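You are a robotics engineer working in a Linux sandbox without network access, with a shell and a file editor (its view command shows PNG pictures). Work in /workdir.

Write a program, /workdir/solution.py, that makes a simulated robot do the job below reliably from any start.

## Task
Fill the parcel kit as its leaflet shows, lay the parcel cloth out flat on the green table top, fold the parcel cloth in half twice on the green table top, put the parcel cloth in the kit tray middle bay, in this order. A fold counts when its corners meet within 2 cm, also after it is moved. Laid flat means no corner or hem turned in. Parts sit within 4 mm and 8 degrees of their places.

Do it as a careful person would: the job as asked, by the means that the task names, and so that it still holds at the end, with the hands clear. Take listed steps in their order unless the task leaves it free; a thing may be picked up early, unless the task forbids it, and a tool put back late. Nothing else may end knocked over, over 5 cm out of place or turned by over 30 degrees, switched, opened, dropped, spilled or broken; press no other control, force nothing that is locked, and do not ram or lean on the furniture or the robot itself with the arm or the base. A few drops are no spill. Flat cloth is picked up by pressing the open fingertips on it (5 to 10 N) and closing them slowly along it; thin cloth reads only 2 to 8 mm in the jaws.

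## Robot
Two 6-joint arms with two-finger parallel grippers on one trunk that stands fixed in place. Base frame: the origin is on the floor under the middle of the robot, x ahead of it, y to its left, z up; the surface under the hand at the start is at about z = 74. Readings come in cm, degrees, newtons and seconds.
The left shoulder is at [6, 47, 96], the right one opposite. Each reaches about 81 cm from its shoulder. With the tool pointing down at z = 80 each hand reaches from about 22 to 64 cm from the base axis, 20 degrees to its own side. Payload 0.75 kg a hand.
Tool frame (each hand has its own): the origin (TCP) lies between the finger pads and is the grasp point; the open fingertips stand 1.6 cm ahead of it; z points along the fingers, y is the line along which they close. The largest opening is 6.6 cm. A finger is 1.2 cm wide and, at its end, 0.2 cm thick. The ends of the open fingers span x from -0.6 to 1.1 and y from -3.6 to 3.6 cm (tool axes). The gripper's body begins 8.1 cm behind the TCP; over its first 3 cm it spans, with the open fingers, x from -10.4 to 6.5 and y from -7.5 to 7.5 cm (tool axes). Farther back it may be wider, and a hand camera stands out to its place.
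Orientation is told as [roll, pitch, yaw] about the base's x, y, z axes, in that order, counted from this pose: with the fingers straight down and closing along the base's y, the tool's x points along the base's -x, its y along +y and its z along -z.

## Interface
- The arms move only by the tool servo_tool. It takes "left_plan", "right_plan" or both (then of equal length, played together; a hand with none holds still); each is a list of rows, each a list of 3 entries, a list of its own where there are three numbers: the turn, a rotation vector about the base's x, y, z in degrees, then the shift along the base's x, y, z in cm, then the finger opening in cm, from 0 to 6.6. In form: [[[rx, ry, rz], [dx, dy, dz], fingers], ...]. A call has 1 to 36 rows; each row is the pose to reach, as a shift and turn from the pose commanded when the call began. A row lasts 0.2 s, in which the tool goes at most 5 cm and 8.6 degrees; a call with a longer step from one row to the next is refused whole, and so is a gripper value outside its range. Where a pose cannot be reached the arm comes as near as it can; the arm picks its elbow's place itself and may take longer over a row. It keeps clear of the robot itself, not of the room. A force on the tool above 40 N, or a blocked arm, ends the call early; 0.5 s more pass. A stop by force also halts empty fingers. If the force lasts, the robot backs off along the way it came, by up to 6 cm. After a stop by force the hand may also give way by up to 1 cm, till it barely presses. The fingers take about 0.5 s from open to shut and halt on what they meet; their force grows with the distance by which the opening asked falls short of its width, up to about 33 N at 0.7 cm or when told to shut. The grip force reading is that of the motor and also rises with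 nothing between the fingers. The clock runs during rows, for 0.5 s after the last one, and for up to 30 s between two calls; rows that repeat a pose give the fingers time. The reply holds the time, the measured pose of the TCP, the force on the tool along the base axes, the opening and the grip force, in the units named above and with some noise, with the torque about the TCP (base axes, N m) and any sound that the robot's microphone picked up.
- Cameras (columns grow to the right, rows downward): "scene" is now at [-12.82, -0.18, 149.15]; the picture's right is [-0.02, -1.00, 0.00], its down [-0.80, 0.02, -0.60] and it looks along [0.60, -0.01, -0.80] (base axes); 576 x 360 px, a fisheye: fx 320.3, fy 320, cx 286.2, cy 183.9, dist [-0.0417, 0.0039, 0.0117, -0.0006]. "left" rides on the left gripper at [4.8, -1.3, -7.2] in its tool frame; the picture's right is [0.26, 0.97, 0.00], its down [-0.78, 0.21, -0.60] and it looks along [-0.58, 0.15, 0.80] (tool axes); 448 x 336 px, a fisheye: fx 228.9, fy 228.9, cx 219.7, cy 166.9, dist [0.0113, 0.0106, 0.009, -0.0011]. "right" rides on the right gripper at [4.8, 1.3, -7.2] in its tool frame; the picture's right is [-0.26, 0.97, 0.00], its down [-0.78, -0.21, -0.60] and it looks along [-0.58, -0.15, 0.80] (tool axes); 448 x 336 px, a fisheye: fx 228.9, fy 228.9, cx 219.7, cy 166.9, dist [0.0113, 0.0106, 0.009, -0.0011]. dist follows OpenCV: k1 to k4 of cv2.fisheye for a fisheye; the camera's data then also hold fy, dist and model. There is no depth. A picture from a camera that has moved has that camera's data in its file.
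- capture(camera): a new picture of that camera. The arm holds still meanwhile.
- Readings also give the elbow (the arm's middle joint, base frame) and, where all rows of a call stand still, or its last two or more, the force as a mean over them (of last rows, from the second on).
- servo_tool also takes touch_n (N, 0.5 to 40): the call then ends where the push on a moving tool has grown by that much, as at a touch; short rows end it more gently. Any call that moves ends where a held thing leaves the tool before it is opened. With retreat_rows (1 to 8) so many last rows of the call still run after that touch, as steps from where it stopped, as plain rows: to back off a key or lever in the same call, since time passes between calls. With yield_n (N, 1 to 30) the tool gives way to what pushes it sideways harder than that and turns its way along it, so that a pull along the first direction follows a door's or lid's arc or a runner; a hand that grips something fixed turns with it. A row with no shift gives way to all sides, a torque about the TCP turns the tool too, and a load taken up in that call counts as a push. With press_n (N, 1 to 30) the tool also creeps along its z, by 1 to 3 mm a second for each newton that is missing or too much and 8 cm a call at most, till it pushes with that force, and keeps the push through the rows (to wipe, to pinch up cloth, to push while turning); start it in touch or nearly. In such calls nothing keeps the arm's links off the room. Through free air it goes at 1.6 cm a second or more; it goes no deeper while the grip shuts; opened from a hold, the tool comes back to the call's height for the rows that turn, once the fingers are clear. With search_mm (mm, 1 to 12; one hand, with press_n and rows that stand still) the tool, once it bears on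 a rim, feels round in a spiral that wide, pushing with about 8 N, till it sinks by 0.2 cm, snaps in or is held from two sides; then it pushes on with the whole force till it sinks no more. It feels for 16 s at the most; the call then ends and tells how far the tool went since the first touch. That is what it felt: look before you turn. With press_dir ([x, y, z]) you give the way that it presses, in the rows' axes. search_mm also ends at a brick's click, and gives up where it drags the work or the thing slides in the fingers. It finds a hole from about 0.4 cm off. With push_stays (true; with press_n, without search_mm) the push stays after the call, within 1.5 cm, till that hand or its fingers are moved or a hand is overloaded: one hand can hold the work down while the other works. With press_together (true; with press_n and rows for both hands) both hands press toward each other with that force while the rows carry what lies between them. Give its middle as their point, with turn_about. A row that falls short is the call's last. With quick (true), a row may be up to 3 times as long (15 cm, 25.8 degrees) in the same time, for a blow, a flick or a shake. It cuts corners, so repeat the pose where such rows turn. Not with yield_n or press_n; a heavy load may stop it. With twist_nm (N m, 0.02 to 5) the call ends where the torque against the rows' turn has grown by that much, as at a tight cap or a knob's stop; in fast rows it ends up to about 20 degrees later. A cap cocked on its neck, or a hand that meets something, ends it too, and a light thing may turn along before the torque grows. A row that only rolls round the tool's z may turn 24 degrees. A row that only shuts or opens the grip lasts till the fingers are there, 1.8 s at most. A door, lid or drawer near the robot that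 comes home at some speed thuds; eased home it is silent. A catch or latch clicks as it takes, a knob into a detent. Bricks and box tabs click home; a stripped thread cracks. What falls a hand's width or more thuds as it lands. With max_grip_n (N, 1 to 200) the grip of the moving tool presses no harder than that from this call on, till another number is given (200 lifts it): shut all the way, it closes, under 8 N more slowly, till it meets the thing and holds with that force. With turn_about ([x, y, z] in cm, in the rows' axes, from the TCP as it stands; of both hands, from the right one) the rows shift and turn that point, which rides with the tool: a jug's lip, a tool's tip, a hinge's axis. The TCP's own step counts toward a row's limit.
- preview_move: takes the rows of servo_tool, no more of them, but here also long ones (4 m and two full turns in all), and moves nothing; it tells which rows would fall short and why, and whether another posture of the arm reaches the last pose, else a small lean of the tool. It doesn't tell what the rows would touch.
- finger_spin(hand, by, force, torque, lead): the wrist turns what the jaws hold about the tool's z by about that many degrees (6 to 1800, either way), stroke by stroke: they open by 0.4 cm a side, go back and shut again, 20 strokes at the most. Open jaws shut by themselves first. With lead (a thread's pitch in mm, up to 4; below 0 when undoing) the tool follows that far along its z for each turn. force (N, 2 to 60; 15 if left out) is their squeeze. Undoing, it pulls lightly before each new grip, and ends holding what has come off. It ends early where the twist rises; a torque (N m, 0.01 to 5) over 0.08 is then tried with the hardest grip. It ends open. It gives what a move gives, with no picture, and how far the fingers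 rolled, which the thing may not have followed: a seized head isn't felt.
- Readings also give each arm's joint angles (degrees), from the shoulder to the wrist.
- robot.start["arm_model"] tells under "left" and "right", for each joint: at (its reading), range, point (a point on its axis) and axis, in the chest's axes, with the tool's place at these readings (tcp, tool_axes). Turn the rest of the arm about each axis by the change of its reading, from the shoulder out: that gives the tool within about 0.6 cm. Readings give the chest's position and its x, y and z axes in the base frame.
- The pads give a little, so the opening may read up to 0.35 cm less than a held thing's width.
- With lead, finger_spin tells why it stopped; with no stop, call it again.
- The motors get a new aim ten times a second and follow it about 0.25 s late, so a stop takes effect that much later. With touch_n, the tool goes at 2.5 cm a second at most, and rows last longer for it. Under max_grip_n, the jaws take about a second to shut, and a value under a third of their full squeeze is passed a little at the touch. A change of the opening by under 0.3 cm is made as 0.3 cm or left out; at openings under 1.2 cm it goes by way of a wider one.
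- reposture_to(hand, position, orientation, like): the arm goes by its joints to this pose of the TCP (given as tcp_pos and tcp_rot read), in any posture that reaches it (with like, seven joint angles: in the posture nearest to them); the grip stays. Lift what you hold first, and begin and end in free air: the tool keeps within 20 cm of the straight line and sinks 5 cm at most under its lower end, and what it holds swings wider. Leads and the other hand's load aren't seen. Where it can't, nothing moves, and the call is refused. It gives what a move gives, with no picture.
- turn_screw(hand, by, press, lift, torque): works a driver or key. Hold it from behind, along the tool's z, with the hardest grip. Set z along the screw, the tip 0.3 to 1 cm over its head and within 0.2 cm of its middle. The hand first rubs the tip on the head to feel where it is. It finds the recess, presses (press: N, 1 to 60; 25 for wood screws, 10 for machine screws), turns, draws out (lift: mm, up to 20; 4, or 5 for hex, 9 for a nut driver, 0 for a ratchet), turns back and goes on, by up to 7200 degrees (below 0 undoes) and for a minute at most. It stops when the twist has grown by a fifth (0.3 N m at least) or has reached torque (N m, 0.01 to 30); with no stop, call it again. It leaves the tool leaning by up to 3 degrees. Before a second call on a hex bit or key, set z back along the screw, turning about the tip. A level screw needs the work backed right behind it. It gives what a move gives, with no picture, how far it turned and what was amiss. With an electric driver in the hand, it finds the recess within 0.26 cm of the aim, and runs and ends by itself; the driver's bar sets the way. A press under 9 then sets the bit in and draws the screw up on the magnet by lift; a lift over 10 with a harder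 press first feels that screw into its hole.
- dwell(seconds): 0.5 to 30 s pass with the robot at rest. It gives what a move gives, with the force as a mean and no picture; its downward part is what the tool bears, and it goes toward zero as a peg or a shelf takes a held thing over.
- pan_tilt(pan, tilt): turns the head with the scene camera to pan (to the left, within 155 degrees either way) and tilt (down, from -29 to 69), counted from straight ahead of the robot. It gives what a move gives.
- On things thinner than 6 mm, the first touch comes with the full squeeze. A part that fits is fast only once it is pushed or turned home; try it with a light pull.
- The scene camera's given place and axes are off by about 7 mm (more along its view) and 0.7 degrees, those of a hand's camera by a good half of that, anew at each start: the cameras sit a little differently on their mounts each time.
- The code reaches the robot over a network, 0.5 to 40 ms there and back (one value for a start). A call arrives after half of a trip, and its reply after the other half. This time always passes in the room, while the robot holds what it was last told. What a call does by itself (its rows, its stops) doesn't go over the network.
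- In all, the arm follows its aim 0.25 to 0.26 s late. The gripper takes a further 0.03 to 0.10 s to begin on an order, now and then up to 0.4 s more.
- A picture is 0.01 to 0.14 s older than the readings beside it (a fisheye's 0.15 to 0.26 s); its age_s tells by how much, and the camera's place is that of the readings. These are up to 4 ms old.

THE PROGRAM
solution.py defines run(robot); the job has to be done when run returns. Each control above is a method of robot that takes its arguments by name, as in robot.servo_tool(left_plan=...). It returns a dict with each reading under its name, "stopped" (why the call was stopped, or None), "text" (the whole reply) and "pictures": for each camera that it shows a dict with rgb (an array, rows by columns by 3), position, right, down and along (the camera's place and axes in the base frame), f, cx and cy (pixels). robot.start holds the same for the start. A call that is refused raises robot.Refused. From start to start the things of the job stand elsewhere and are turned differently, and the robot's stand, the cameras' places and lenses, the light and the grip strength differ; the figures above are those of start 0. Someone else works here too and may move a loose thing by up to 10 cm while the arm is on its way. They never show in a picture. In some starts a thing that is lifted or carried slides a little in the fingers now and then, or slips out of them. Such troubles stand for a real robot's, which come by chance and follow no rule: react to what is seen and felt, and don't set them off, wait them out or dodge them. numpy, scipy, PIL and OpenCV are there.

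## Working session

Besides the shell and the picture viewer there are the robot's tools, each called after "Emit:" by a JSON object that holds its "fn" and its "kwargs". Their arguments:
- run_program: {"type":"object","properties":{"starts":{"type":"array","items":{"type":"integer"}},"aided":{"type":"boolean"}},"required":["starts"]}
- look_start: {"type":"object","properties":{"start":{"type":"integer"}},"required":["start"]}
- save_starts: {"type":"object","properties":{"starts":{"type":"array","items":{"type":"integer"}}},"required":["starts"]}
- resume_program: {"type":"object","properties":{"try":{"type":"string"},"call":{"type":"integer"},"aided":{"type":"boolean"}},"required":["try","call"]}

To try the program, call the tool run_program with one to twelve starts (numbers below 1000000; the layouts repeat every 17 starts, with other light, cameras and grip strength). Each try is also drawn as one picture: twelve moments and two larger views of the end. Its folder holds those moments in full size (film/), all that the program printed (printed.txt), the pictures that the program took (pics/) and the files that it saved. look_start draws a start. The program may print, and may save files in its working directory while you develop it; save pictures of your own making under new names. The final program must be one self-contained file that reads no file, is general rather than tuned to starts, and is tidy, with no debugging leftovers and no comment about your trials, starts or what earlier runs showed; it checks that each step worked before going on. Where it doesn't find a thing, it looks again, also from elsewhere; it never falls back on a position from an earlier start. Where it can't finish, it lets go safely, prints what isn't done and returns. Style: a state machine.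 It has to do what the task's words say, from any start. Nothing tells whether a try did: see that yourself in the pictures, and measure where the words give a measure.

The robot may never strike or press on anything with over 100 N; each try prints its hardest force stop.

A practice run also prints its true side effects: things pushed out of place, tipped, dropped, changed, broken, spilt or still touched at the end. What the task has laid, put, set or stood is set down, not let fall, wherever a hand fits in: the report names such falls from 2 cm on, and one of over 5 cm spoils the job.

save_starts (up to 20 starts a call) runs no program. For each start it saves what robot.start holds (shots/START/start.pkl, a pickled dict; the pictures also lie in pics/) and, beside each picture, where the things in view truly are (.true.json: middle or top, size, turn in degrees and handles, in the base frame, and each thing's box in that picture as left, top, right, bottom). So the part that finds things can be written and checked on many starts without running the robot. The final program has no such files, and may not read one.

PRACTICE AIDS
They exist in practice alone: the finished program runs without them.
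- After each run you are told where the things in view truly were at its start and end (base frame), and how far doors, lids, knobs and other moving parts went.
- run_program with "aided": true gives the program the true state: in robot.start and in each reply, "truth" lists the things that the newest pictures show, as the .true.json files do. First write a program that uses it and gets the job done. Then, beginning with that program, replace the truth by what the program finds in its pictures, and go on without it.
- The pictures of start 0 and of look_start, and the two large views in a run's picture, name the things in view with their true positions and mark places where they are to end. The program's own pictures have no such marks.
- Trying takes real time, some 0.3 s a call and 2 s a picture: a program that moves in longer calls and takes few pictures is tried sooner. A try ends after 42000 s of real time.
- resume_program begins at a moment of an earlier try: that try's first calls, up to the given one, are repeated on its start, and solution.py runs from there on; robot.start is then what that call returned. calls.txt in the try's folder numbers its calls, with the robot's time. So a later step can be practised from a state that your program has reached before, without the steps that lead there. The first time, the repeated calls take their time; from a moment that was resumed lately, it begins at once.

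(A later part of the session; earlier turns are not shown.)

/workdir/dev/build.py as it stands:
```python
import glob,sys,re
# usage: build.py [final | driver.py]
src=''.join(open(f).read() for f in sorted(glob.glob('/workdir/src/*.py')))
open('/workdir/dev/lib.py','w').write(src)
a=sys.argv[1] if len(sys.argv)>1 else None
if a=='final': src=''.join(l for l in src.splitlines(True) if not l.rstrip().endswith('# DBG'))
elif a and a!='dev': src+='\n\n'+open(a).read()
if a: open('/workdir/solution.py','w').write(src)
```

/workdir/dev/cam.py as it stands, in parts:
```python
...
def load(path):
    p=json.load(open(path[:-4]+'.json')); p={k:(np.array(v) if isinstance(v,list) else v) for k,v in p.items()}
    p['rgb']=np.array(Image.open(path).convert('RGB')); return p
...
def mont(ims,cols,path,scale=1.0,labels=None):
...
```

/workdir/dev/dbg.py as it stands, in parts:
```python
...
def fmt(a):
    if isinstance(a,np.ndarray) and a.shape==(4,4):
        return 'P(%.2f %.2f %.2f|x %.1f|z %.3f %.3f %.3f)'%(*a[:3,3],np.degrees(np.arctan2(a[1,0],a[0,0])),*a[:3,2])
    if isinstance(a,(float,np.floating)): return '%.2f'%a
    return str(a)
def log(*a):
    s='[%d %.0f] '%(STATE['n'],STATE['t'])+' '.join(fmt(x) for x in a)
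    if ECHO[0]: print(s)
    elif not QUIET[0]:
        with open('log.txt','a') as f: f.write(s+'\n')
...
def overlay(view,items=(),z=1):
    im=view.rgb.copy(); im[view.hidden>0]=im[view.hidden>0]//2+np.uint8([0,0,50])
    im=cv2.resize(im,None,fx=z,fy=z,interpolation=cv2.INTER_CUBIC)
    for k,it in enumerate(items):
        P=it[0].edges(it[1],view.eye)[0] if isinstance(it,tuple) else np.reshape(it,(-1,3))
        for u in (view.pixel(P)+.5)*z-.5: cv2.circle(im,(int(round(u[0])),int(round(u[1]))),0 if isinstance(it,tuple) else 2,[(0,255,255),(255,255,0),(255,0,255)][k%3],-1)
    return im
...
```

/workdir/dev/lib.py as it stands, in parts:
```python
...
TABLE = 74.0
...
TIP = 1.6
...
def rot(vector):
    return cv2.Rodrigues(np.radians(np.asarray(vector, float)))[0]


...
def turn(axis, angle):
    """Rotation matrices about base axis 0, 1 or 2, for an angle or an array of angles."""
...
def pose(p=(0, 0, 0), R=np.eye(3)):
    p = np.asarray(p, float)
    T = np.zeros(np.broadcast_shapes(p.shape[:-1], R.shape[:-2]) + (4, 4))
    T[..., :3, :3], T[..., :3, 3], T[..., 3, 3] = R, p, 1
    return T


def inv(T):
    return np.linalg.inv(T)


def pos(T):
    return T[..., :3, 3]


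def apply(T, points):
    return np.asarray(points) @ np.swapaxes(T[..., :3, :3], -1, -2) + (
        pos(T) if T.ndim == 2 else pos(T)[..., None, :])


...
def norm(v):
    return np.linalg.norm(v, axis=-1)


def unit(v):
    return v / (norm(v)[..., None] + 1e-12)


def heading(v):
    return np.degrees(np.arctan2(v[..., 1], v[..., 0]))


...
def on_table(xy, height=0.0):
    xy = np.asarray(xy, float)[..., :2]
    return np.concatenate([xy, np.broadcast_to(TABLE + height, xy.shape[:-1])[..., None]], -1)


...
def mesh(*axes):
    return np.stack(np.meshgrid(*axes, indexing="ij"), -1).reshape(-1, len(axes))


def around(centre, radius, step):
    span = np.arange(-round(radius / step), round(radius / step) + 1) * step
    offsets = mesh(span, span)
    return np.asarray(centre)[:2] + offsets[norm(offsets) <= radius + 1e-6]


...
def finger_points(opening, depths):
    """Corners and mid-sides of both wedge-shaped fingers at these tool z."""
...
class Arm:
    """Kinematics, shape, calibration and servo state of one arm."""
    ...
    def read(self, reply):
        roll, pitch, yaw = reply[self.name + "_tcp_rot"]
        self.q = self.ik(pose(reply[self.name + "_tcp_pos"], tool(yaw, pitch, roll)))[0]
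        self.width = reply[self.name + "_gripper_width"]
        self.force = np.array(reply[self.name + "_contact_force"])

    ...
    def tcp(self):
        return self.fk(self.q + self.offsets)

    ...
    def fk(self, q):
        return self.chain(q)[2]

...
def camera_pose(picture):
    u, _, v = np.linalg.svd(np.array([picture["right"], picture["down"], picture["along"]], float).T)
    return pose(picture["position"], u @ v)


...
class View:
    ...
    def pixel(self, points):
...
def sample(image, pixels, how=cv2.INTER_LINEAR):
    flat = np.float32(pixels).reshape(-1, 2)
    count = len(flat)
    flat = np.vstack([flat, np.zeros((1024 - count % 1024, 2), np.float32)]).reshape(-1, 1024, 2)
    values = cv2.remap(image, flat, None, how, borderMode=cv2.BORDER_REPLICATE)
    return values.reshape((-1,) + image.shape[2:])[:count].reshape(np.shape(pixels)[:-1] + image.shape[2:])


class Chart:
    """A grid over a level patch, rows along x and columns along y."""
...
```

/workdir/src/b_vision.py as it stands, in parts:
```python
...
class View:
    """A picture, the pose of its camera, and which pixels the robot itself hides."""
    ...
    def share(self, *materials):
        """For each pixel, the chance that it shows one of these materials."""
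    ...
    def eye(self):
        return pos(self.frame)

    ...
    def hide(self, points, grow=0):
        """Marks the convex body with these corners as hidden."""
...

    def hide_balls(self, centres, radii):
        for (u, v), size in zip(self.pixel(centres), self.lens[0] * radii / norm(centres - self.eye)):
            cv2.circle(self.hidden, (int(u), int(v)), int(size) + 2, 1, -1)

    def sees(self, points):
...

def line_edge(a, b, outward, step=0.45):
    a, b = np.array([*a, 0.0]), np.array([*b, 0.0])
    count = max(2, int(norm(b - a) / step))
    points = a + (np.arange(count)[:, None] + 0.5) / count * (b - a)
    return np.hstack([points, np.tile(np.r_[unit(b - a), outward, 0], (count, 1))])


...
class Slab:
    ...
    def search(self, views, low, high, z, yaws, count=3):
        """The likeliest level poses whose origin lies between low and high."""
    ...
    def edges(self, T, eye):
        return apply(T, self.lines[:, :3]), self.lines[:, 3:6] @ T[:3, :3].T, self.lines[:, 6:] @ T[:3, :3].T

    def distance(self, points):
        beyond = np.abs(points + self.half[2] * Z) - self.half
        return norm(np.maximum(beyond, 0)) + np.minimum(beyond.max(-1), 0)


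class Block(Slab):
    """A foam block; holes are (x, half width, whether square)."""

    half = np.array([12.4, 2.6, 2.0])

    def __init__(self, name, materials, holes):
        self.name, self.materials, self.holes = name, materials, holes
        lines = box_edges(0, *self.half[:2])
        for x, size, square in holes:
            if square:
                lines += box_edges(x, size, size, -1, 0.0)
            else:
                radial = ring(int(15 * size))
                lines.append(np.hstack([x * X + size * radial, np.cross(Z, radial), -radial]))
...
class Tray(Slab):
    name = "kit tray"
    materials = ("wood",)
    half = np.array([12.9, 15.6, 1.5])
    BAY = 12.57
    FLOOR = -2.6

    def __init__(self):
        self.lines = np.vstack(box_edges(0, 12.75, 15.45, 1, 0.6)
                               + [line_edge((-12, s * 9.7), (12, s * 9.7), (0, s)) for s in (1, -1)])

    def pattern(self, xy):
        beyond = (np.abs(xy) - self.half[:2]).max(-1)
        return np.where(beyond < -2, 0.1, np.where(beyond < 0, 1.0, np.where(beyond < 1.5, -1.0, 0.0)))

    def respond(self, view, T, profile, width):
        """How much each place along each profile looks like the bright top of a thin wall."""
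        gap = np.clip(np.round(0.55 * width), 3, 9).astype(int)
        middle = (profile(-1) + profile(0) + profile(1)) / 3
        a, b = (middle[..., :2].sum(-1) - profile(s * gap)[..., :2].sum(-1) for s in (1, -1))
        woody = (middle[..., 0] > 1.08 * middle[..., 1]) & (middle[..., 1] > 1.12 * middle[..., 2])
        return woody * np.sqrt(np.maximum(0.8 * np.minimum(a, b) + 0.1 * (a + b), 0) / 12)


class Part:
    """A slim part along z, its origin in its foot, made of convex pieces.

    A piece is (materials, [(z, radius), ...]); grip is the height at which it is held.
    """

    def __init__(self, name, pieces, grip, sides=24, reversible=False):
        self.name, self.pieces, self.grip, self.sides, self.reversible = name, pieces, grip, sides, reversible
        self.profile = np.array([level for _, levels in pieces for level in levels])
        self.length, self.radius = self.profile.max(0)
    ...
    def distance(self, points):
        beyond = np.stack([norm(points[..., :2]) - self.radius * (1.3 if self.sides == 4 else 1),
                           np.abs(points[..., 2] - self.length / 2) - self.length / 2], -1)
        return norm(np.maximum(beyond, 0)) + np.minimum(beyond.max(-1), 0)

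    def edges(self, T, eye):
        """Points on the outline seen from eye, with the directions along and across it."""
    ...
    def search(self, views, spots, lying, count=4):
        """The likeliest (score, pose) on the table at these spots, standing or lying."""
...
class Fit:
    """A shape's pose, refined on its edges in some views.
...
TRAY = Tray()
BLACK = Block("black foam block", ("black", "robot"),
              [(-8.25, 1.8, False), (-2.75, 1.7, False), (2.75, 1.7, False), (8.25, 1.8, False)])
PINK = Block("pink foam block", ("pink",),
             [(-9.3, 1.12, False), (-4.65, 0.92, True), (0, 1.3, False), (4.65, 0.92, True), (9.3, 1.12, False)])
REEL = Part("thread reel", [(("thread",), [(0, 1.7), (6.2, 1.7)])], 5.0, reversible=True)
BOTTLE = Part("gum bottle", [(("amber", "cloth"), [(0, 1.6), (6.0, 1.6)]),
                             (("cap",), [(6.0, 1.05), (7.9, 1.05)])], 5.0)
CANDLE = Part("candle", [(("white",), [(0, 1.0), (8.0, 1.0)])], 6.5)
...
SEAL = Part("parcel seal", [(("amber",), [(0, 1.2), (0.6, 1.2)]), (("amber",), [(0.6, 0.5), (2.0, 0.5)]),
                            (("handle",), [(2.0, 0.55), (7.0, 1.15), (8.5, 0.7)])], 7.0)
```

View /workdir/pics/a.png

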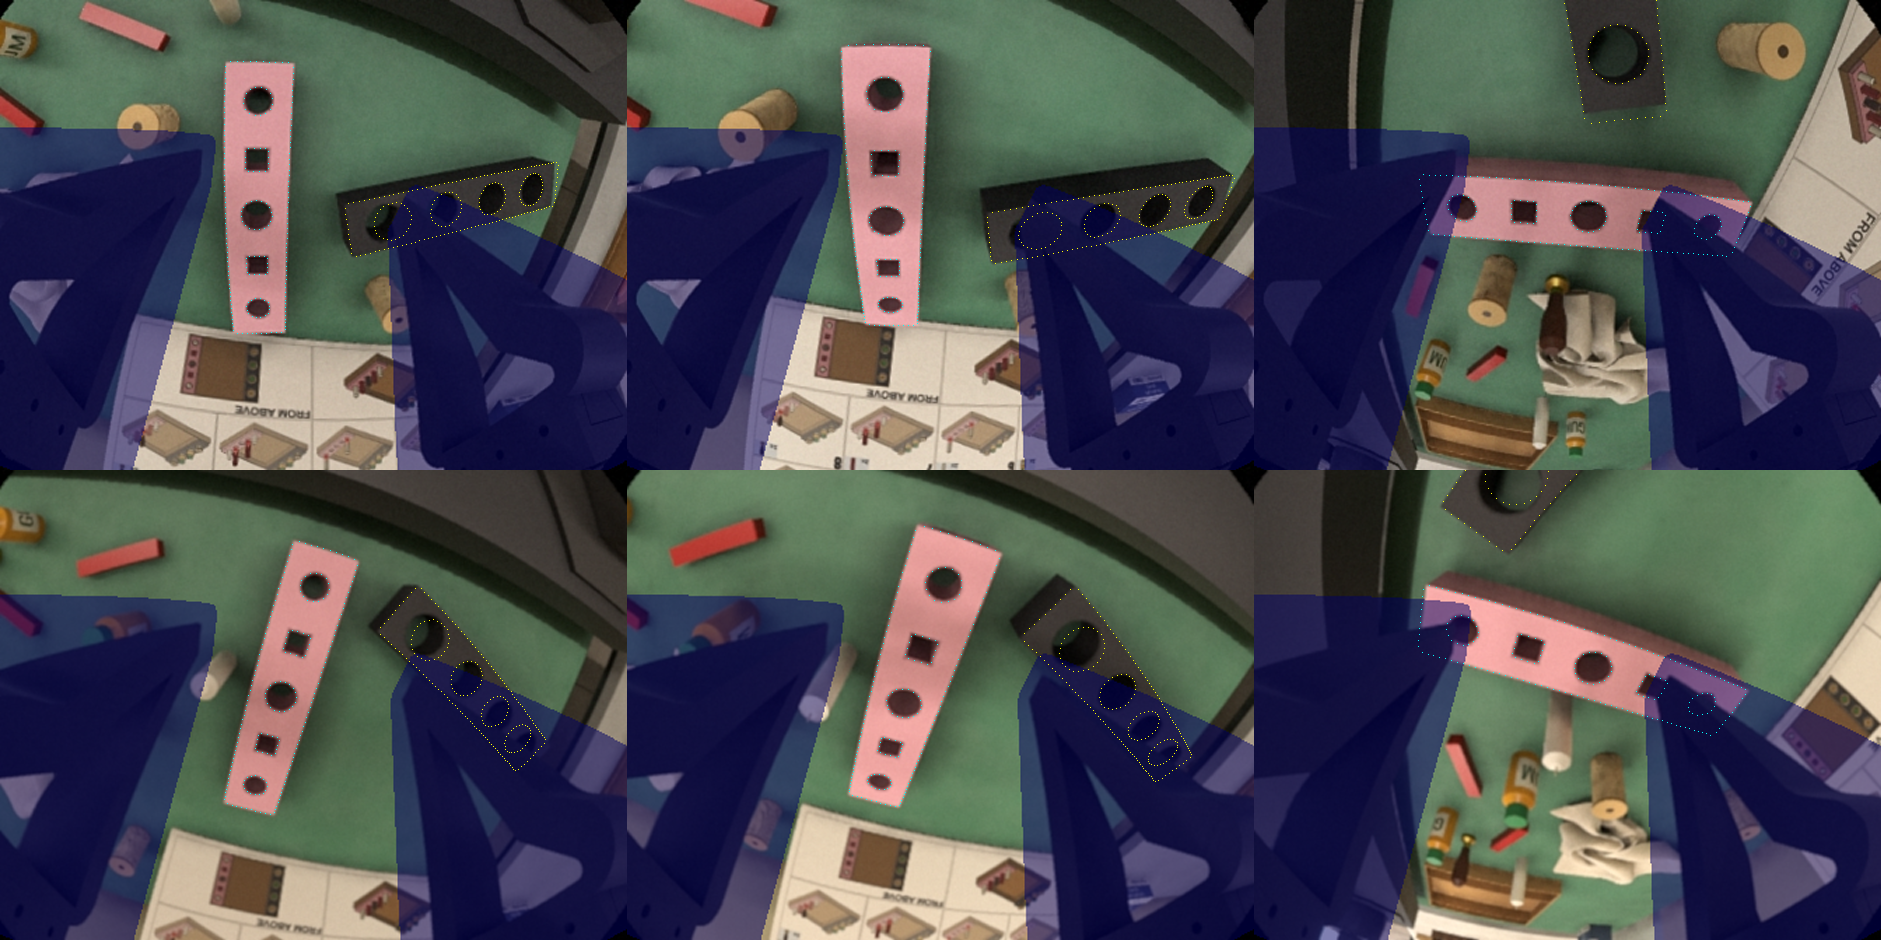

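```bash
cd /workdir && cat > dev/t2.py <<'E'
import sys,pickle,json; sys.path.insert(0,'/workdir/dev')
from lib import *
from cam import mont
ims=[]
for s in (0,7,10):
    L=pickle.load(open(f'/workdir/runs/003_start{s}/log.pkl','rb'))
    ims.append(L[-2]['pics']['scene']['rgb'])
L=pickle.load(open(f'/workdir/runs/004_start0/log.pkl','rb'))
ims.append(L[-7]['pics']['scene']['rgb'])
mont(ims,2,'/workdir/pics/a.png',1.2)
E
python3 dev/t2.py && echo ok
```

```text
ok
```

View /workdir/pics/a.png

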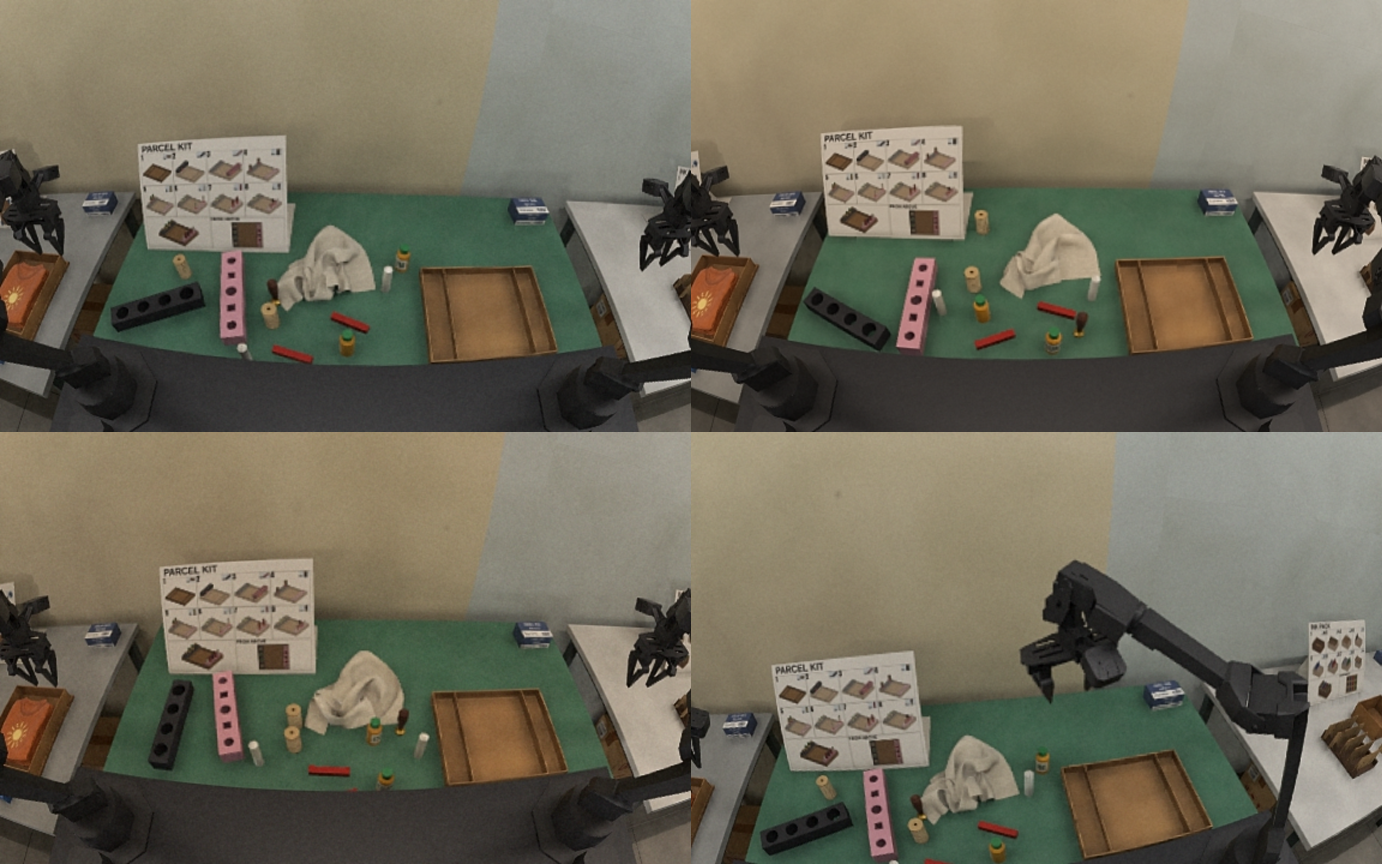

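```bash
cd /workdir && cat > src/c_calib.py <<'E'
# ---------------------------------------------------------------- calibration

class Calibration:
    """Joint offsets and camera mounts, fitted to sightings of the tray and the blocks."""

    def __init__(self, arms, scene):
        self.arms = arms
        self.mounts = [arm.mount for arm in arms]
        self.given_scene = self.scene = scene
        self.spread = np.r_[np.tile([1.5, 2, 2, 3.5, 3, 4] + [0.4] * 6, 2), [0.7] * 6]
        self.errors = np.zeros(30)
        self.forget()

    def forget(self):
        self.marks, self.sightings, self.misfit = {}, [], np.zeros(0)

    def frame(self, view):
        return view.arm.fk(view.q + view.arm.offsets) @ view.arm.mount if view.arm else self.scene

    def add(self, view, shape, fit):
        floor = np.diag([0.08] * 3 + [0.03] * 3) ** 2
        doubt = inv(fit.information / 0.6 ** 2 + 1e-3 * np.eye(6)) + floor
        self.marks.setdefault(shape, pose([*pos(fit.T)[:2], shape.top], turn(2, heading(fit.T[:, 0]))))
        self.sightings.append((view, view.frame, shape, fit.T, np.linalg.cholesky(inv(doubt)).T))

    def adopt(self, x):
        self.errors = x[:30]
        for arm, mount, e in zip(self.arms, self.mounts, x[:24].reshape(2, 12)):
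            arm.offsets, arm.mount = e[:6], mount @ pose(e[9:], rot(e[6:9]))
        self.scene = self.given_scene @ pose(x[27:30], rot(x[24:27]))
        for shape, (mx, my, yaw) in zip(list(self.marks), x[30:].reshape(-1, 3)):
            self.marks[shape] = pose([mx, my, shape.top], turn(2, yaw))

    def solve(self):
        views, frames, shapes, seen, weights = zip(*self.sightings)
        frames, seen, weights = np.array(frames), np.array(seen), np.array(weights)

        def misses(x):
            self.adopt(x)
            cameras = {view: self.frame(view) for view in set(views)}
            T = frames @ inv(np.array([cameras[v] for v in views])) @ np.array([self.marks[s] for s in shapes])
            E = T[:, :3, :3] @ seen[:, :3, :3].swapaxes(1, 2)
            spin = np.degrees(E[:, (2, 0, 1), (1, 2, 0)] - E[:, (1, 2, 0), (2, 0, 1)]) / 2
            return np.einsum("nij,nj->ni", weights, np.hstack([spin, pos(T) - pos(seen)]))

        def residuals(x):
            r = misses(x)
            square = (r ** 2).sum(1, keepdims=True) + 1e-9
            return np.r_[(r * np.sqrt(scale * np.log1p(square / scale) / square)).ravel(), x[:30] / self.spread]

        x = np.r_[self.errors, np.ravel([[*pos(T)[:2], heading(T[:, 0])] for T in self.marks.values()])]
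        for scale in (2000, 12):
            x = least_squares(residuals, x, max_nfev=12).x
        self.misfit = norm(misses(x))
        for view in set(views):
            view.frame = self.frame(view)


E
python3 - <<'E'
import re
p='/workdir/src/b_vision.py';s=open(p).read()
s=s.replace('''    half = np.array([12.4, 2.6, 2.0])
''','''    half = np.array([12.4, 2.6, 2.0])
    top = TABLE + 4
''').replace('''    half = np.array([12.9, 15.6, 1.5])
''','''    half = np.array([12.9, 15.6, 1.5])
    top = TABLE + 3
''')
s=s.replace('''    def hide_balls(''','''    def hide_fingers(self, T, opening):
        for finger in finger_points(opening, (TIP, -5, -7)):
            self.hide(apply(T, finger), 4)
        dark = cv2.morphologyEx(np.uint8(self.share("black", "robot") > 0.3), cv2.MORPH_OPEN, np.ones((3, 3)))
        self.hidden &= cv2.dilate(cv2.morphologyEx(dark, cv2.MORPH_CLOSE, np.ones((9, 9))), np.ones((7, 7)))

    def hide_balls(''')
s=s.replace("(-8.25, 1.8, False), (-2.75, 1.7, False), (2.75, 1.7, False), (8.25, 1.8, False)","(-8.55, 1.8, False), (-2.85, 1.7, False), (2.85, 1.7, False), (8.55, 1.8, False)")
open(p,'w').write(s)
E
python3 dev/build.py; cat > dev/t3.py <<'E'
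import sys,pickle,time; sys.path.insert(0,'/workdir/dev')
from lib import *
import dbg; from cam import mont
dbg.ECHO[0]=True
def calib(s,verbose=True):
    L=pickle.load(open(f'/workdir/runs/003_start{s}/log.pkl','rb'));st=L[0]['st']
    T={t['name']:t for t in st['truth']}
    arms=[Arm(h,st) for h in ('left','right')]
    sp=L[-2]['pics']['scene'];cal=Calibration(arms,camera_pose(sp))
    sv=View(sp,cal.scene);V=[sv]
    for sh in (TRAY,BLACK,PINK):
        c=sh.search([sv],(20,-75),(65,65),sh.top,np.arange(-90,90,4) if sh is not TRAY else np.arange(-20,21,4),3)
        fs=[Fit([sv],sh,t,[.7,.7,3,1.5,1.5,.7],(4,3,2,2)) for t in c]
        f=max(fs,key=lambda f:f.count)
        if verbose: print(sh.name,[(g.count,round(g.quality,2)) for g in fs],dbg.fmt(f.T))
        cal.add(sv,sh,f)
    cal.solve()
    for i in [1,2,7,10]+list(range(13,25)):
        out=[]
        for arm in arms:
            if arm.name not in L[i]['pics']: continue
            arm.read(L[i]['st']);v=View(L[i]['pics'][arm.name],arm.tcp@arm.mount,sv.reference);v.arm,v.q=arm,arm.q
            v.hide_fingers(arm.tcp,arm.width);V.append(v)
            for sh,M in cal.marks.items():
                if v.sees(apply(M,sh.lines[:,:3])).mean()<.35 or norm(pos(M)-v.eye)>60: continue
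                c=sh.search([v],pos(M)-4,pos(M)+4,sh.top,heading(M[:,0])+np.arange(-12,13,3),1)[0]
                f=max((Fit([v],sh,c,[4,4,4,1.5,1.5,1.5],(10,7,4,3,2)),Fit([v],sh,M,[1,1,1,.5,.5,.5],(4,3,2))),key=lambda f:f.count)
                out.append('%s %s %d %.2f'%(arm.name[0],sh.name[:4],f.count,f.quality))
                if f.quality>.45: cal.add(v,sh,f)
        t0=time.time();cal.solve()
        if verbose>1: print(i,out,round(time.time()-t0,2))
    if verbose:
        print(cal.errors[:24].reshape(2,12),cal.errors[24:]);print(cal.misfit.round(1))
        for sh,M in cal.marks.items(): print(sh.name,dbg.fmt(M),T[sh.name]['centre'],T[sh.name]['yaw']+90)
    return cal,V,T,st
if __name__=='__main__':
    for s in (0,7,10):
        r=calib(s,2 if s==0 else 1)
        for v in r[1]: v.maps=None
        pickle.dump(r,open(f'/workdir/dev/cal_{s}.pkl','wb'))
E
python3 dev/t3.py
```

```text
kit tray [(172, 0.51), (97, 0.37), (103, 0.29)] P(32.51 -34.40 76.30|x -1.4|z 0.018 -0.006 1.000)
black foam block [(177, 0.73), (122, 0.5), (134, 0.55)] P(31.51 45.01 79.14|x -66.2|z 0.008 -0.007 1.000)
pink foam block [(178, 0.81), (95, 0.43), (94, 0.43)] P(36.90 26.23 78.24|x 10.2|z 0.011 -0.003 1.000)
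1 ['l blac 125 0.72', 'l pink 179 0.81', 'r kit  259 0.94'] 0.13
2 ['l blac 114 0.68', 'l pink 183 0.83', 'r kit  260 0.94'] 0.16
7 ['l blac 115 0.71', 'l pink 176 0.80', 'r kit  262 0.94'] 0.2
10 ['l blac 96 0.64', 'l pink 184 0.83', 'r kit  256 0.94'] 0.23
13 ['l blac 105 0.66', 'l pink 165 0.75', 'r kit  257 0.93'] 0.3
14 ['l blac 100 0.70', 'l pink 165 0.75', 'r kit  204 0.91'] 0.38
15 ['l blac 112 0.72', 'l pink 172 0.85', 'r kit  218 0.92'] 0.49
16 ['l pink 130 0.78', 'r kit  233 0.93'] 0.42
17 ['l blac 74 0.65', 'l pink 139 0.83', 'r kit  284 0.95'] 0.53
18 ['l blac 162 0.73', 'l pink 185 0.86', 'r kit  260 0.95'] 0.61
19 ['l blac 72 0.65', 'l pink 149 0.79', 'r kit  226 0.94'] 0.61
20 ['l blac 175 0.72', 'l pink 135 0.82', 'r kit  229 0.94'] 0.8
21 ['l blac 155 0.64', 'l pink 142 0.81', 'r kit  286 0.96'] 0.8
22 ['l blac 109 0.62', 'l pink 185 0.84', 'r kit  256 0.95'] 0.87
23 ['l blac 108 0.68', 'l pink 195 0.88', 'r kit  236 0.90'] 0.95
24 ['l blac 182 0.75', 'l pink 187 0.85', 'r kit  272 0.96'] 0.9
[[ 0.3   0.06  0.08 -1.83  1.82  1.85  0.14 -0.14 -0.16  0.28  0.14 -0.1 ]
 [ 1.43  0.17  0.18 -3.89 -1.36 -6.02  0.24  0.11 -0.    0.1   0.57 -0.35]] [ 0.67 -1.01 -1.75 -0.5   0.28  0.01]
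[ 2.2  5.8  1.6  2.8  0.8  3.4  4.3  1.1  1.4  3.3  2.   1.8  3.3  1.5  1.3  2.2  1.3  1.6  3.5  4.   1.5 12.5  3.3  2.   1.8  6.6  2.9  1.8  2.3 15.   2.1  6.9  9.6  3.4  1.8 10.4  5.9  2.1  3.6  3.1  5.5  2.5  1.2
 10.1  3.   4.2  7.6 12.1  2.7  3. ]
kit tray P(34.29 -33.03 77.00|x 0.7|z 0.000 0.000 1.000) [34.0, -33.0, 75.5] 0.0
black foam block P(31.22 47.10 78.00|x -64.2|z 0.000 0.000 1.000) [31.9, 47.0, 76.0] 115.0
pink foam block P(36.87 27.84 78.00|x 12.2|z 0.000 0.000 1.000) [37.4, 27.6, 76.0] 12.0
kit tray [(227, 0.64), (85, 0.24), (87, 0.24)] P(35.22 -36.10 76.83|x 1.0|z 0.000 -0.016 1.000)
black foam block [(181, 0.75), (134, 0.55), (131, 0.54)] P(28.42 45.21 79.48|x 68.6|z -0.009 -0.012 1.000)
pink foam block [(192, 0.87), (114, 0.52), (104, 0.51)] P(33.92 27.07 79.15|x 0.8|z -0.002 -0.011 1.000)
[[-0.32  0.2  -0.29  1.79 -0.65  0.87  0.39  0.26  0.18  0.08 -0.07  0.45]
 [-1.42 -0.21  0.25  1.6   0.21 -1.25 -0.1  -0.17 -0.22  0.74 -0.11  0.01]] [ 0.01  1.85  0.38 -0.33  0.6   0.31]
[ 1.4  0.8  0.9  5.   1.5  2.9  5.7  0.8  1.2  4.7  0.7  1.5  1.3  1.5  5.2  1.   1.2 10.3  2.8  2.5 12.1  3.   1.4  2.9  1.3  2.6  1.5  3.9  7.1  2.6  4.2  2.5  2.7  1.4  9.5  1.6  1.8  2.7  2.6  5.1  3.9  2.3  5.
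  9.8  3.2  4.1  3.7  3.4  4.8]
kit tray P(33.93 -38.31 77.00|x -0.6|z 0.000 0.000 1.000) [34.0, -38.0, 75.5] 0.0
black foam block P(29.46 43.13 78.00|x 67.1|z 0.000 0.000 1.000) [29.1, 43.4, 76.0] 67.0
pink foam block P(34.49 24.84 78.00|x -0.7|z 0.000 0.000 1.000) [34.2, 25.1, 76.0] 0.0
kit tray [(176, 0.49), (66, 0.19), (70, 0.2)] P(34.90 -37.87 77.01|x 0.2|z -0.001 -0.011 1.000)
black foam block [(178, 0.74), (121, 0.5), (137, 0.57)] P(37.05 42.37 78.96|x -0.0|z -0.014 -0.003 1.000)
pink foam block [(160, 0.72), (107, 0.48), (109, 0.49)] P(40.42 28.14 79.18|x 15.8|z -0.003 -0.006 1.000)
[[-0.79  0.48 -0.34  1.85  0.7  -2.89  0.07  0.03  0.03  0.27  0.13 -0.94]
 [-1.13  0.38 -0.44  2.21  0.54 -2.42 -0.1   0.07  0.02  0.03 -0.12 -0.52]] [-0.17  0.76 -0.2  -0.94  0.47  0.14]
[ 1.7  1.9  2.2  4.3  2.6  1.   3.6  1.   1.4  4.4  2.6  1.6  4.2  2.7  1.7  2.7  0.9  1.5  5.9  2.8  1.8  6.5  3.3  2.6  2.3  2.4  5.4  3.2  2.6 18.5  4.5  5.   4.   1.8  1.6 15.7  2.2  2.2 10.3  3.2  2.5  3.5  5.
  4.1 13.3  2.3  2.7  3.4  4.   3.3]
kit tray P(34.12 -38.05 77.00|x -0.3|z 0.000 0.000 1.000) [34.0, -38.0, 75.5] 0.0
black foam block P(36.81 42.08 78.00|x -0.1|z 0.000 0.000 1.000) [36.9, 42.2, 76.0] 0.0
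pink foam block P(40.34 27.91 78.00|x 15.6|z 0.000 0.000 1.000) [40.4, 28.0, 76.0] 15.0
```

```bash
cd /workdir && cat > dev/t4.py <<'E'
import sys,pickle,time; sys.path.insert(0,'/workdir/dev')
from lib import *
import dbg; from cam import mont
cal,V,T,st=pickle.load(open('/workdir/dev/cal_7.pkl','rb'))
ims=[]
ch=Chart((-4,-14),(4,14),0.02)
for sh,M in list(cal.marks.items())[1:]:
    P=apply(M,np.dstack([ch.xy[...,1],ch.xy[...,0],0*ch.xy[...,0]]))
    acc=0;w=0;one=[]
    for v in V[1:]:
        if v.arm.name!='left': continue
        im=sample(v.rgb.astype(np.float32),v.pixel(P),cv2.INTER_CUBIC);ok=v.sees(P)/norm(P-v.eye)**4
        acc=acc+im*ok[...,None];w=w+ok;one.append((ok.sum(),im))
    one.sort(key=lambda e:-e[0])
    for im in [acc/(w[...,None]+1e-12)]+([one[0][1]] if 'black' in sh.name else []):
        im=np.uint8(np.clip(im*(2.5 if 'black' in sh.name else 1),0,255))
        for p in sh.lines: cv2.circle(im,(int((p[0]+14)/.02),int((p[1]+4)/.02)),1,(0,255,255),-1)
        ims.append(im)
mont(ims,1,'/workdir/pics/a.png',0.9)
E
python3 dev/t4.py && echo ok
```

```text
ok
```

View /workdir/pics/a.png

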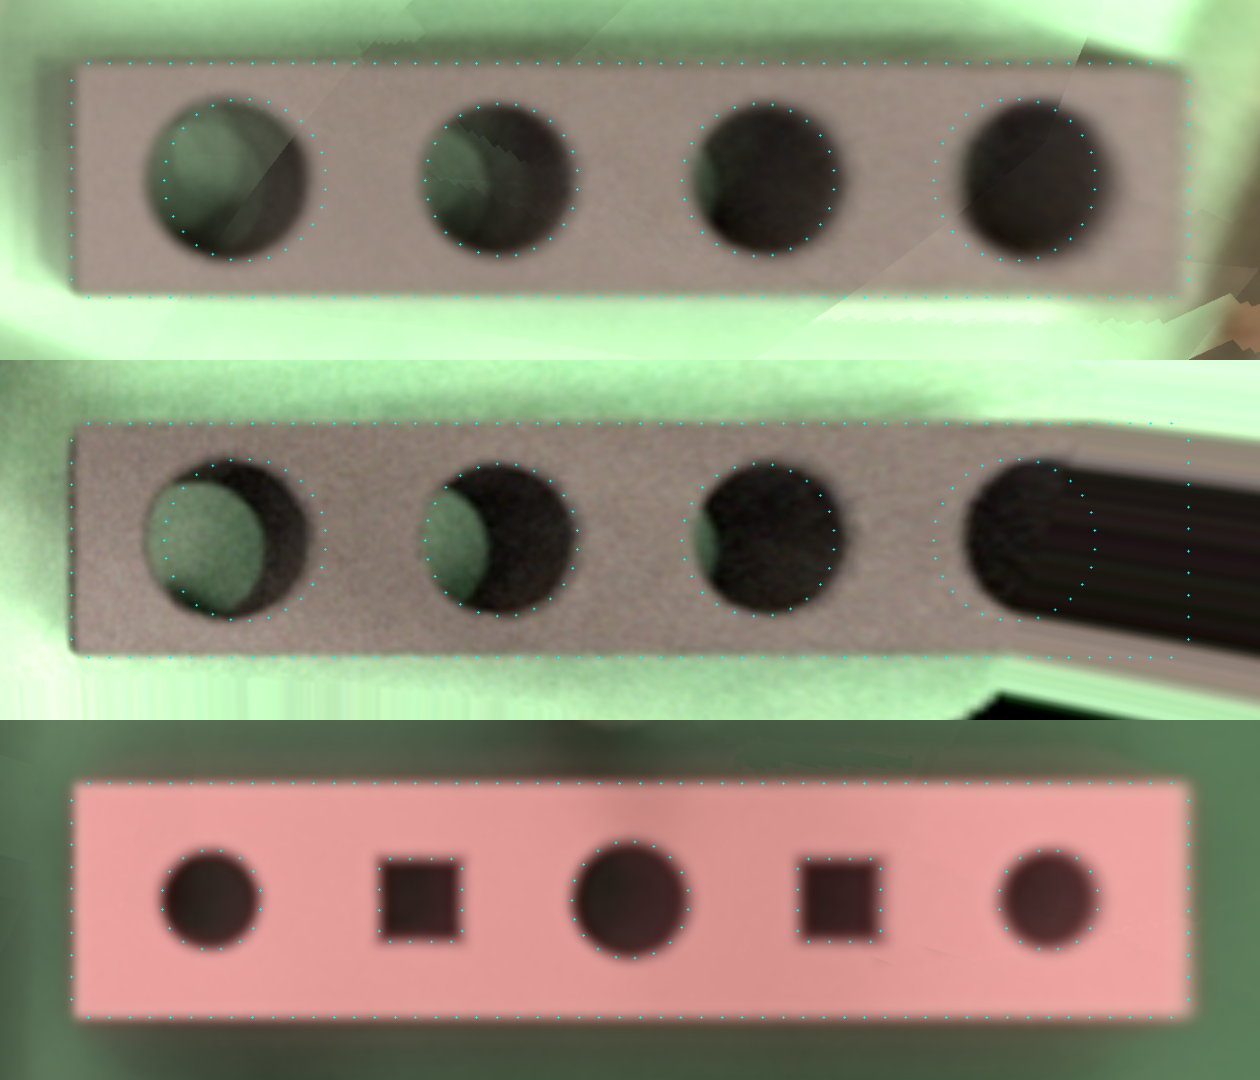

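```bash
cd /workdir && sed -i 's/(-8.55, 1.8, False), (-2.85, 1.7, False), (2.85, 1.7, False), (8.55, 1.8, False)/(-9.0, 1.82, False), (-3.0, 1.72, False), (3.0, 1.72, False), (9.0, 1.82, False)/; s/(0, 1.3, False)/(0, 1.32, False)/' src/b_vision.py && python3 dev/build.py && python3 dev/t3.py | grep -v "^[0-9]" | grep -v "\[(" ; cat > dev/t5.py <<'E'
import sys,pickle,time; sys.path.insert(0,'/workdir/dev')
from lib import *
import dbg; from cam import mont
cal,V,T,st=pickle.load(open('/workdir/dev/cal_0.pkl','rb'))
L=pickle.load(open(f'/workdir/runs/004_start0/log.pkl','rb'))
tr=L[0]['st']['truth'];ims=[]
for arm,sh,xy,idx in ((0,SEAL,(37,17),(1,2,3)),(1,BOTTLE,(49,-13),(1,2,3)),(0,REEL,(44,43),(4,5,6)),(1,CANDLE,(42,-8),(4,5,6))):
    arm=cal.arms[arm];vs=[]
    for i in idx:
        arm.read(L[i]['st']);v=View(L[i]['pics'][arm.name],arm.tcp@arm.mount,V[0].reference);v.hide_fingers(arm.tcp,arm.width);vs.append(v)
    c=sh.search(vs,around(xy,4,.25),False)
    f=Fit(vs,sh,c[0][1],[.01,.01,.01,.5,.5,.01],(6,4,3,2));print(sh.name,[round(a,2) for a,_ in c],dbg.fmt(f.T),f.count,f.quality)
    for v in vs[1:]:
        side=unit(np.cross(Z,v.eye-pos(f.T)));ch=Chart((-9.5,-2.5),(1,2.5),0.02)
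        P=pos(f.T)-ch.xy[...,:1]*Z+ch.xy[...,1:]*side
        im=sample(v.rgb,v.pixel(P),cv2.INTER_CUBIC).copy()
        E=sh.edges(f.T,v.eye)[0];n=np.cross(side,Z);r=E-v.eye;E=v.eye+r*(((pos(f.T)-v.eye)@n)/(r@n))[:,None]-pos(f.T)
        for e in E: cv2.circle(im,(int((e@side+2.5)/.02),int((9.5-e[2])/.02)),1,(0,255,255),-1)
        for z in range(10): cv2.putText(im,'-%d'%z,(0,int((9.5-z)/.02)+4),0,.4,(255,255,0))
        ims.append(im);print('  elev',np.degrees(np.arcsin(unit(v.eye-pos(f.T)-5*Z)[2])).round())
mont(ims,8,'/workdir/pics/a.png',0.9)
E
python3 dev/t5.py && echo ok
```

```text
[[ 0.16  0.4  -0.2  -1.87  2.    1.87  0.02 -0.06 -0.09  0.25  0.12 -0.21]
 [ 1.42  0.17  0.19 -3.89 -1.36 -6.03  0.24  0.11 -0.    0.1   0.57 -0.35]] [ 0.59 -1.06 -1.67 -0.4   0.09 -0.03]
[ 2.4  1.5  2.2  1.2  1.6  3.4  1.8  0.9  1.4  2.7  1.6  1.8  1.5  1.3  1.3  2.1  1.4  1.6  3.7  3.4  1.5  3.2  3.4  2.   2.3  6.6  1.2  2.3  2.3  2.   2.1  6.9  2.1  2.2  1.8  3.4  4.8  2.1  3.4  4.3  5.5  3.3  2.5
 10.1  2.1  3.7  7.6  2.   2.2  3. ]
kit tray P(34.30 -33.04 77.00|x 0.7|z 0.000 0.000 1.000) [34.0, -33.0, 75.5] 0.0
black foam block P(31.27 47.22 78.00|x -64.3|z 0.000 0.000 1.000) [31.9, 47.0, 76.0] 115.0
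pink foam block P(36.93 27.92 78.00|x 12.3|z 0.000 0.000 1.000) [37.4, 27.6, 76.0] 12.0
[[-0.41  0.35 -0.38  1.81 -0.56  0.84  0.22  0.25  0.17  0.08 -0.13  0.4 ]
 [-1.47 -0.21  0.25  1.59  0.21 -1.32 -0.1  -0.18 -0.22  0.73 -0.1   0.01]] [-0.07  1.68  0.43 -0.06  0.42  0.17]
[1.6 1.6 1.8 3.1 1.3 2.9 2.9 0.7 1.2 2.7 1.1 1.5 1.6 1.5 2.3 1.6 1.2 3.  2.4 3.3 2.4 1.4 2.  1.3 1.1 1.6 3.9 3.1 2.6 4.2 1.3 2.7 1.4 3.3 2.2 1.8 2.9 2.2 5.1 3.1 2.8 4.9 2.3 3.1 4.2 1.9 3.6 5. ]
kit tray P(33.93 -38.34 77.00|x -0.6|z 0.000 0.000 1.000) [34.0, -38.0, 75.5] 0.0
black foam block P(29.47 43.23 78.00|x 67.1|z 0.000 0.000 1.000) [29.1, 43.4, 76.0] 67.0
pink foam block P(34.50 24.88 78.00|x -0.6|z 0.000 0.000 1.000) [34.2, 25.1, 76.0] 0.0
[[-0.91  0.47 -0.33  1.79  0.69 -2.99 -0.    0.07  0.06  0.28  0.09 -0.97]
 [-1.1   0.38 -0.44  2.21  0.54 -2.4  -0.1   0.07  0.02  0.03 -0.12 -0.52]] [-0.14  0.7  -0.16 -0.87  0.47  0.03]
[1.4 1.1 2.2 2.  2.6 1.  0.9 1.2 1.4 3.5 2.3 1.6 2.6 2.3 1.7 1.1 0.8 1.5 2.  2.4 1.8 3.7 3.3 2.5 3.9 3.1 2.4 2.5 3.4 2.6 6.3 4.  5.  2.5 3.  1.6 1.3 2.3 2.2 3.1 3.2 2.5 4.8 5.3 4.1 6.7 2.8 2.7 3.7 3.9 3.4]
kit tray P(34.11 -38.04 77.00|x -0.3|z 0.000 0.000 1.000) [34.0, -38.0, 75.5] 0.0
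black foam block P(36.88 42.19 78.00|x 0.0|z 0.000 0.000 1.000) [36.9, 42.2, 76.0] 0.0
pink foam block P(40.38 28.01 78.00|x 15.6|z 0.000 0.000 1.000) [40.4, 28.0, 76.0] 15.0
parcel seal [np.float64(0.78)] P(37.33 17.52 74.00|x -0.0|z 0.000 0.000 1.000) 69 0.3150684931506849
  elev 51.0
  elev 51.0
gum bottle [np.float64(0.75), np.float64(0.18)] P(49.13 -12.91 74.00|x -0.0|z -0.000 -0.000 1.000) 147 0.6391304347826087
  elev 48.0
  elev 50.0
thread reel [np.float64(0.87), np.float64(0.26)] P(43.81 43.31 74.00|x -0.0|z 0.000 0.000 1.000) 127 0.6287128712871287
  elev 49.0
  elev 49.0
candle [np.float64(0.83)] P(42.21 -8.58 74.00|x 0.0|z 0.000 -0.000 1.000) 131 0.5504201680672269
  elev 49.0
  elev 51.0
ok
```

View /workdir/pics/a.png

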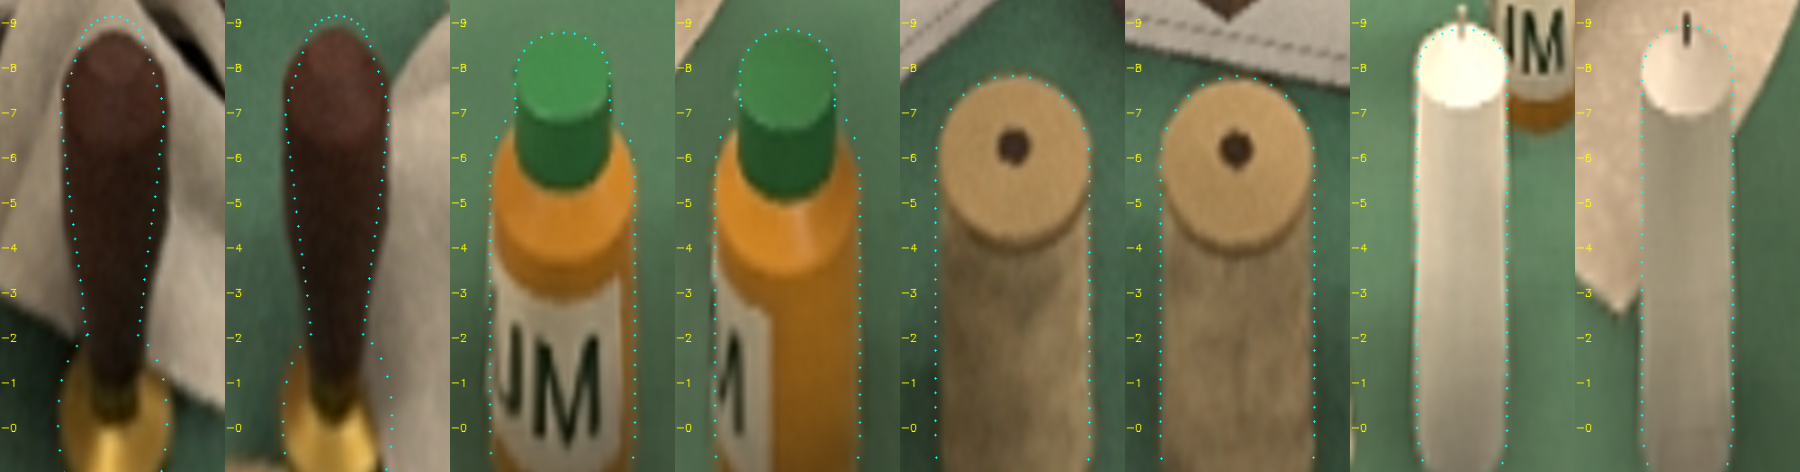

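```bash
cd /workdir && python3 - <<'E'
p='/workdir/src/b_vision.py';s=open(p).read()
a=s.index('REEL = Part(')
s=s[:a]+'''REEL = Part("thread reel", [(("thread",), [(0, 1.68), (6.2, 1.68)])], 5.5, reversible=True)
BOTTLE = Part("gum bottle", [(("amber", "cloth"), [(0, 1.6), (5.4, 1.6), (6.3, 1.05)]),
                             (("cap",), [(6.3, 1.05), (7.9, 1.05)])], 5.2)
CANDLE = Part("candle", [(("white",), [(0, 1.0), (8.0, 1.0)])], 6.7)
WAX = Part("wax stick", [(("wax",), [(0, 0.8), (9.0, 0.8)])], 7.5, sides=4, reversible=True)
SEAL = Part("parcel seal", [(("amber",), [(0, 1.2), (0.45, 1.2), (1.0, 0.55)]), (("amber",), [(1.0, 0.5), (1.7, 0.5)]),
                            (("handle",), [(1.7, 0.55), (5.4, 1.2), (7.3, 1.15), (8.4, 0.45)])], 6.6)
LEAFLET = Leaflet()


'''
s=s.replace('''class Part:
''','''class Leaflet:
    """A board that leans back on a flat foot; its origin is the middle of its lower edge."""
    name = "leaflet"
    WIDTH, DEPTH, TOP = 42.0, 19.3, np.array([8.0, 0.0, 26.5])

    def distance(self, points):
        up = unit(self.TOP)
        board = np.stack([points @ np.cross(Y, up), points[..., 1], points @ up - norm(self.TOP) / 2], -1)
        foot = points - self.DEPTH / 2 * X
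        return np.minimum(box_distance(board, (0.8, self.WIDTH / 2, norm(self.TOP) / 2)),
                          box_distance(foot, (self.DEPTH / 2, self.WIDTH / 2, 0.8)))

    def outline(self, grow):
        up, across = unit(self.TOP), np.linspace(-0.48, 0.48, 20)[:, None] * self.WIDTH * Y
        sides = [np.linspace(0.05, 0.95, 14)[:, None] * self.TOP + s * (self.WIDTH / 2 + grow) * Y for s in (1, -1)]
        return np.vstack([across - grow * up, across + self.TOP + grow * up] + sides)

    def search(self, view):
        paper = view.share("white", "cloth")

        def best(spots, yaws):
            poses = pose(on_table(np.repeat(spots, len(yaws), 0)), turn(2, np.tile(yaws, len(spots))))
            inner, outer = (sample(paper, view.pixel(apply(poses, self.outline(g)))) for g in (-0.7, 0.9))
            scores = (inner - outer).mean(1)
            return scores.max(), poses[scores.argmax()]

        _, T = best(mesh(np.arange(40, 70), np.arange(-30, 55)), np.arange(-12, 13, 6))
        return best(around(pos(T), 2, 0.25), heading(T[:, 0]) + np.arange(-5, 6))


class Part:
''')
s=s.replace('''        beyond = np.abs(points + self.half[2] * Z) - self.half
        return norm(np.maximum(beyond, 0)) + np.minimum(beyond.max(-1), 0)
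''','''        return box_distance(points + self.half[2] * Z, self.half)
''')
s=s.replace('''        beyond = np.stack([norm(points[..., :2]) - self.radius * (1.3 if self.sides == 4 else 1),
                           np.abs(points[..., 2] - self.length / 2) - self.length / 2], -1)
        return norm(np.maximum(beyond, 0)) + np.minimum(beyond.max(-1), 0)
''','''        radial = np.abs(points[..., :2]).max(-1) if self.sides == 4 else norm(points[..., :2])
        return box_distance(np.stack([radial, points[..., 2] - self.length / 2], -1), (self.radius, self.length / 2))
''')
s=s.replace('''def line_edge(''','''def box_distance(points, half):
    beyond = np.abs(points) - half
    return norm(np.maximum(beyond, 0)) + np.minimum(beyond.max(-1), 0)


def line_edge(''')
open(p,'w').write(s)
E
python3 dev/build.py; cat > dev/t6.py <<'E'
import sys,pickle,time; sys.path.insert(0,'/workdir/dev')
from lib import *
import dbg; from cam import mont
ims=[]
for s in (0,7,10):
    cal,V,T,st=pickle.load(open(f'/workdir/dev/cal_{s}.pkl','rb'))
    for top in (4,6,8,10,12):
        Leaflet.TOP=np.array([top,0,26.5]);t0=time.time()
        sc,M=LEAFLET.search(V[0]);print(s,top,round(sc,2),dbg.fmt(M),T.get('parcel kit leaflet',{}).get('centre'),round(time.time()-t0,2))
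    # stand edge: triangulate the dark boundary
    if s==0:
        for v in V[1:]:
            pass
cal,V,T,st=pickle.load(open(f'/workdir/dev/cal_0.pkl','rb'))
sel=[v for v in V[1:] if v.sees(np.array([[17.5,v.eye[1],80]]))[0]]
print(len(sel),[v.eye.round() for v in sel])
it=[np.c_[np.full(60,x),np.linspace(-60,60,60),np.full(60,z)] for x,z in ((16.6,83.6),(17,74))]
mont([dbg.overlay(v,it,1) for v in sel[:12:2]],3,'/workdir/pics/a.png')
E
python3 dev/t6.py && echo ok
```

```text
0 4 0.38 P(52.50 36.50 74.00|x 3.0|z 0.000 0.000 1.000) [62.2, 37.2, 87.3] 0.26
0 6 0.44 P(52.50 36.25 74.00|x 3.0|z 0.000 0.000 1.000) [62.2, 37.2, 87.3] 0.13
0 8 0.46 P(52.50 37.00 74.00|x 2.0|z 0.000 0.000 1.000) [62.2, 37.2, 87.3] 0.14
0 10 0.46 P(52.50 37.00 74.00|x 3.0|z 0.000 0.000 1.000) [62.2, 37.2, 87.3] 0.13
0 12 0.47 P(52.50 37.00 74.00|x 4.0|z 0.000 0.000 1.000) [62.2, 37.2, 87.3] 0.14
7 4 0.37 P(57.50 36.25 74.00|x -2.0|z 0.000 0.000 1.000) None 0.2
7 6 0.42 P(57.25 36.25 74.00|x -1.0|z 0.000 0.000 1.000) None 0.13
7 8 0.42 P(57.25 36.50 74.00|x -1.0|z 0.000 0.000 1.000) None 0.13
7 10 0.42 P(57.00 36.75 74.00|x -2.0|z 0.000 0.000 1.000) None 0.13
7 12 0.43 P(57.50 36.75 74.00|x 0.0|z 0.000 0.000 1.000) None 0.13
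10 4 0.43 P(55.75 27.50 74.00|x 1.0|z 0.000 0.000 1.000) [64.6, 28.2, 87.3] 0.21
10 6 0.48 P(55.50 27.75 74.00|x 0.0|z 0.000 0.000 1.000) [64.6, 28.2, 87.3] 0.14
10 8 0.47 P(55.25 27.75 74.00|x 0.0|z 0.000 0.000 1.000) [64.6, 28.2, 87.3] 0.14
10 10 0.49 P(55.75 28.00 74.00|x 0.0|z 0.000 0.000 1.000) [64.6, 28.2, 87.3] 0.14
10 12 0.48 P(55.25 28.00 74.00|x 0.0|z 0.000 0.000 1.000) [64.6, 28.2, 87.3] 0.15
9 [array([33., 39., 98.]), array([ 33., -44.,  98.]), array([ 35.,  25., 106.]), array([ 35., -30., 106.]), array([ 35.,  19., 100.]), array([ 34., -24., 100.]), array([ 39.,  27., 109.]), array([ 39., -32., 109.]), array([ 28.,  37., 105.])]
ok
```

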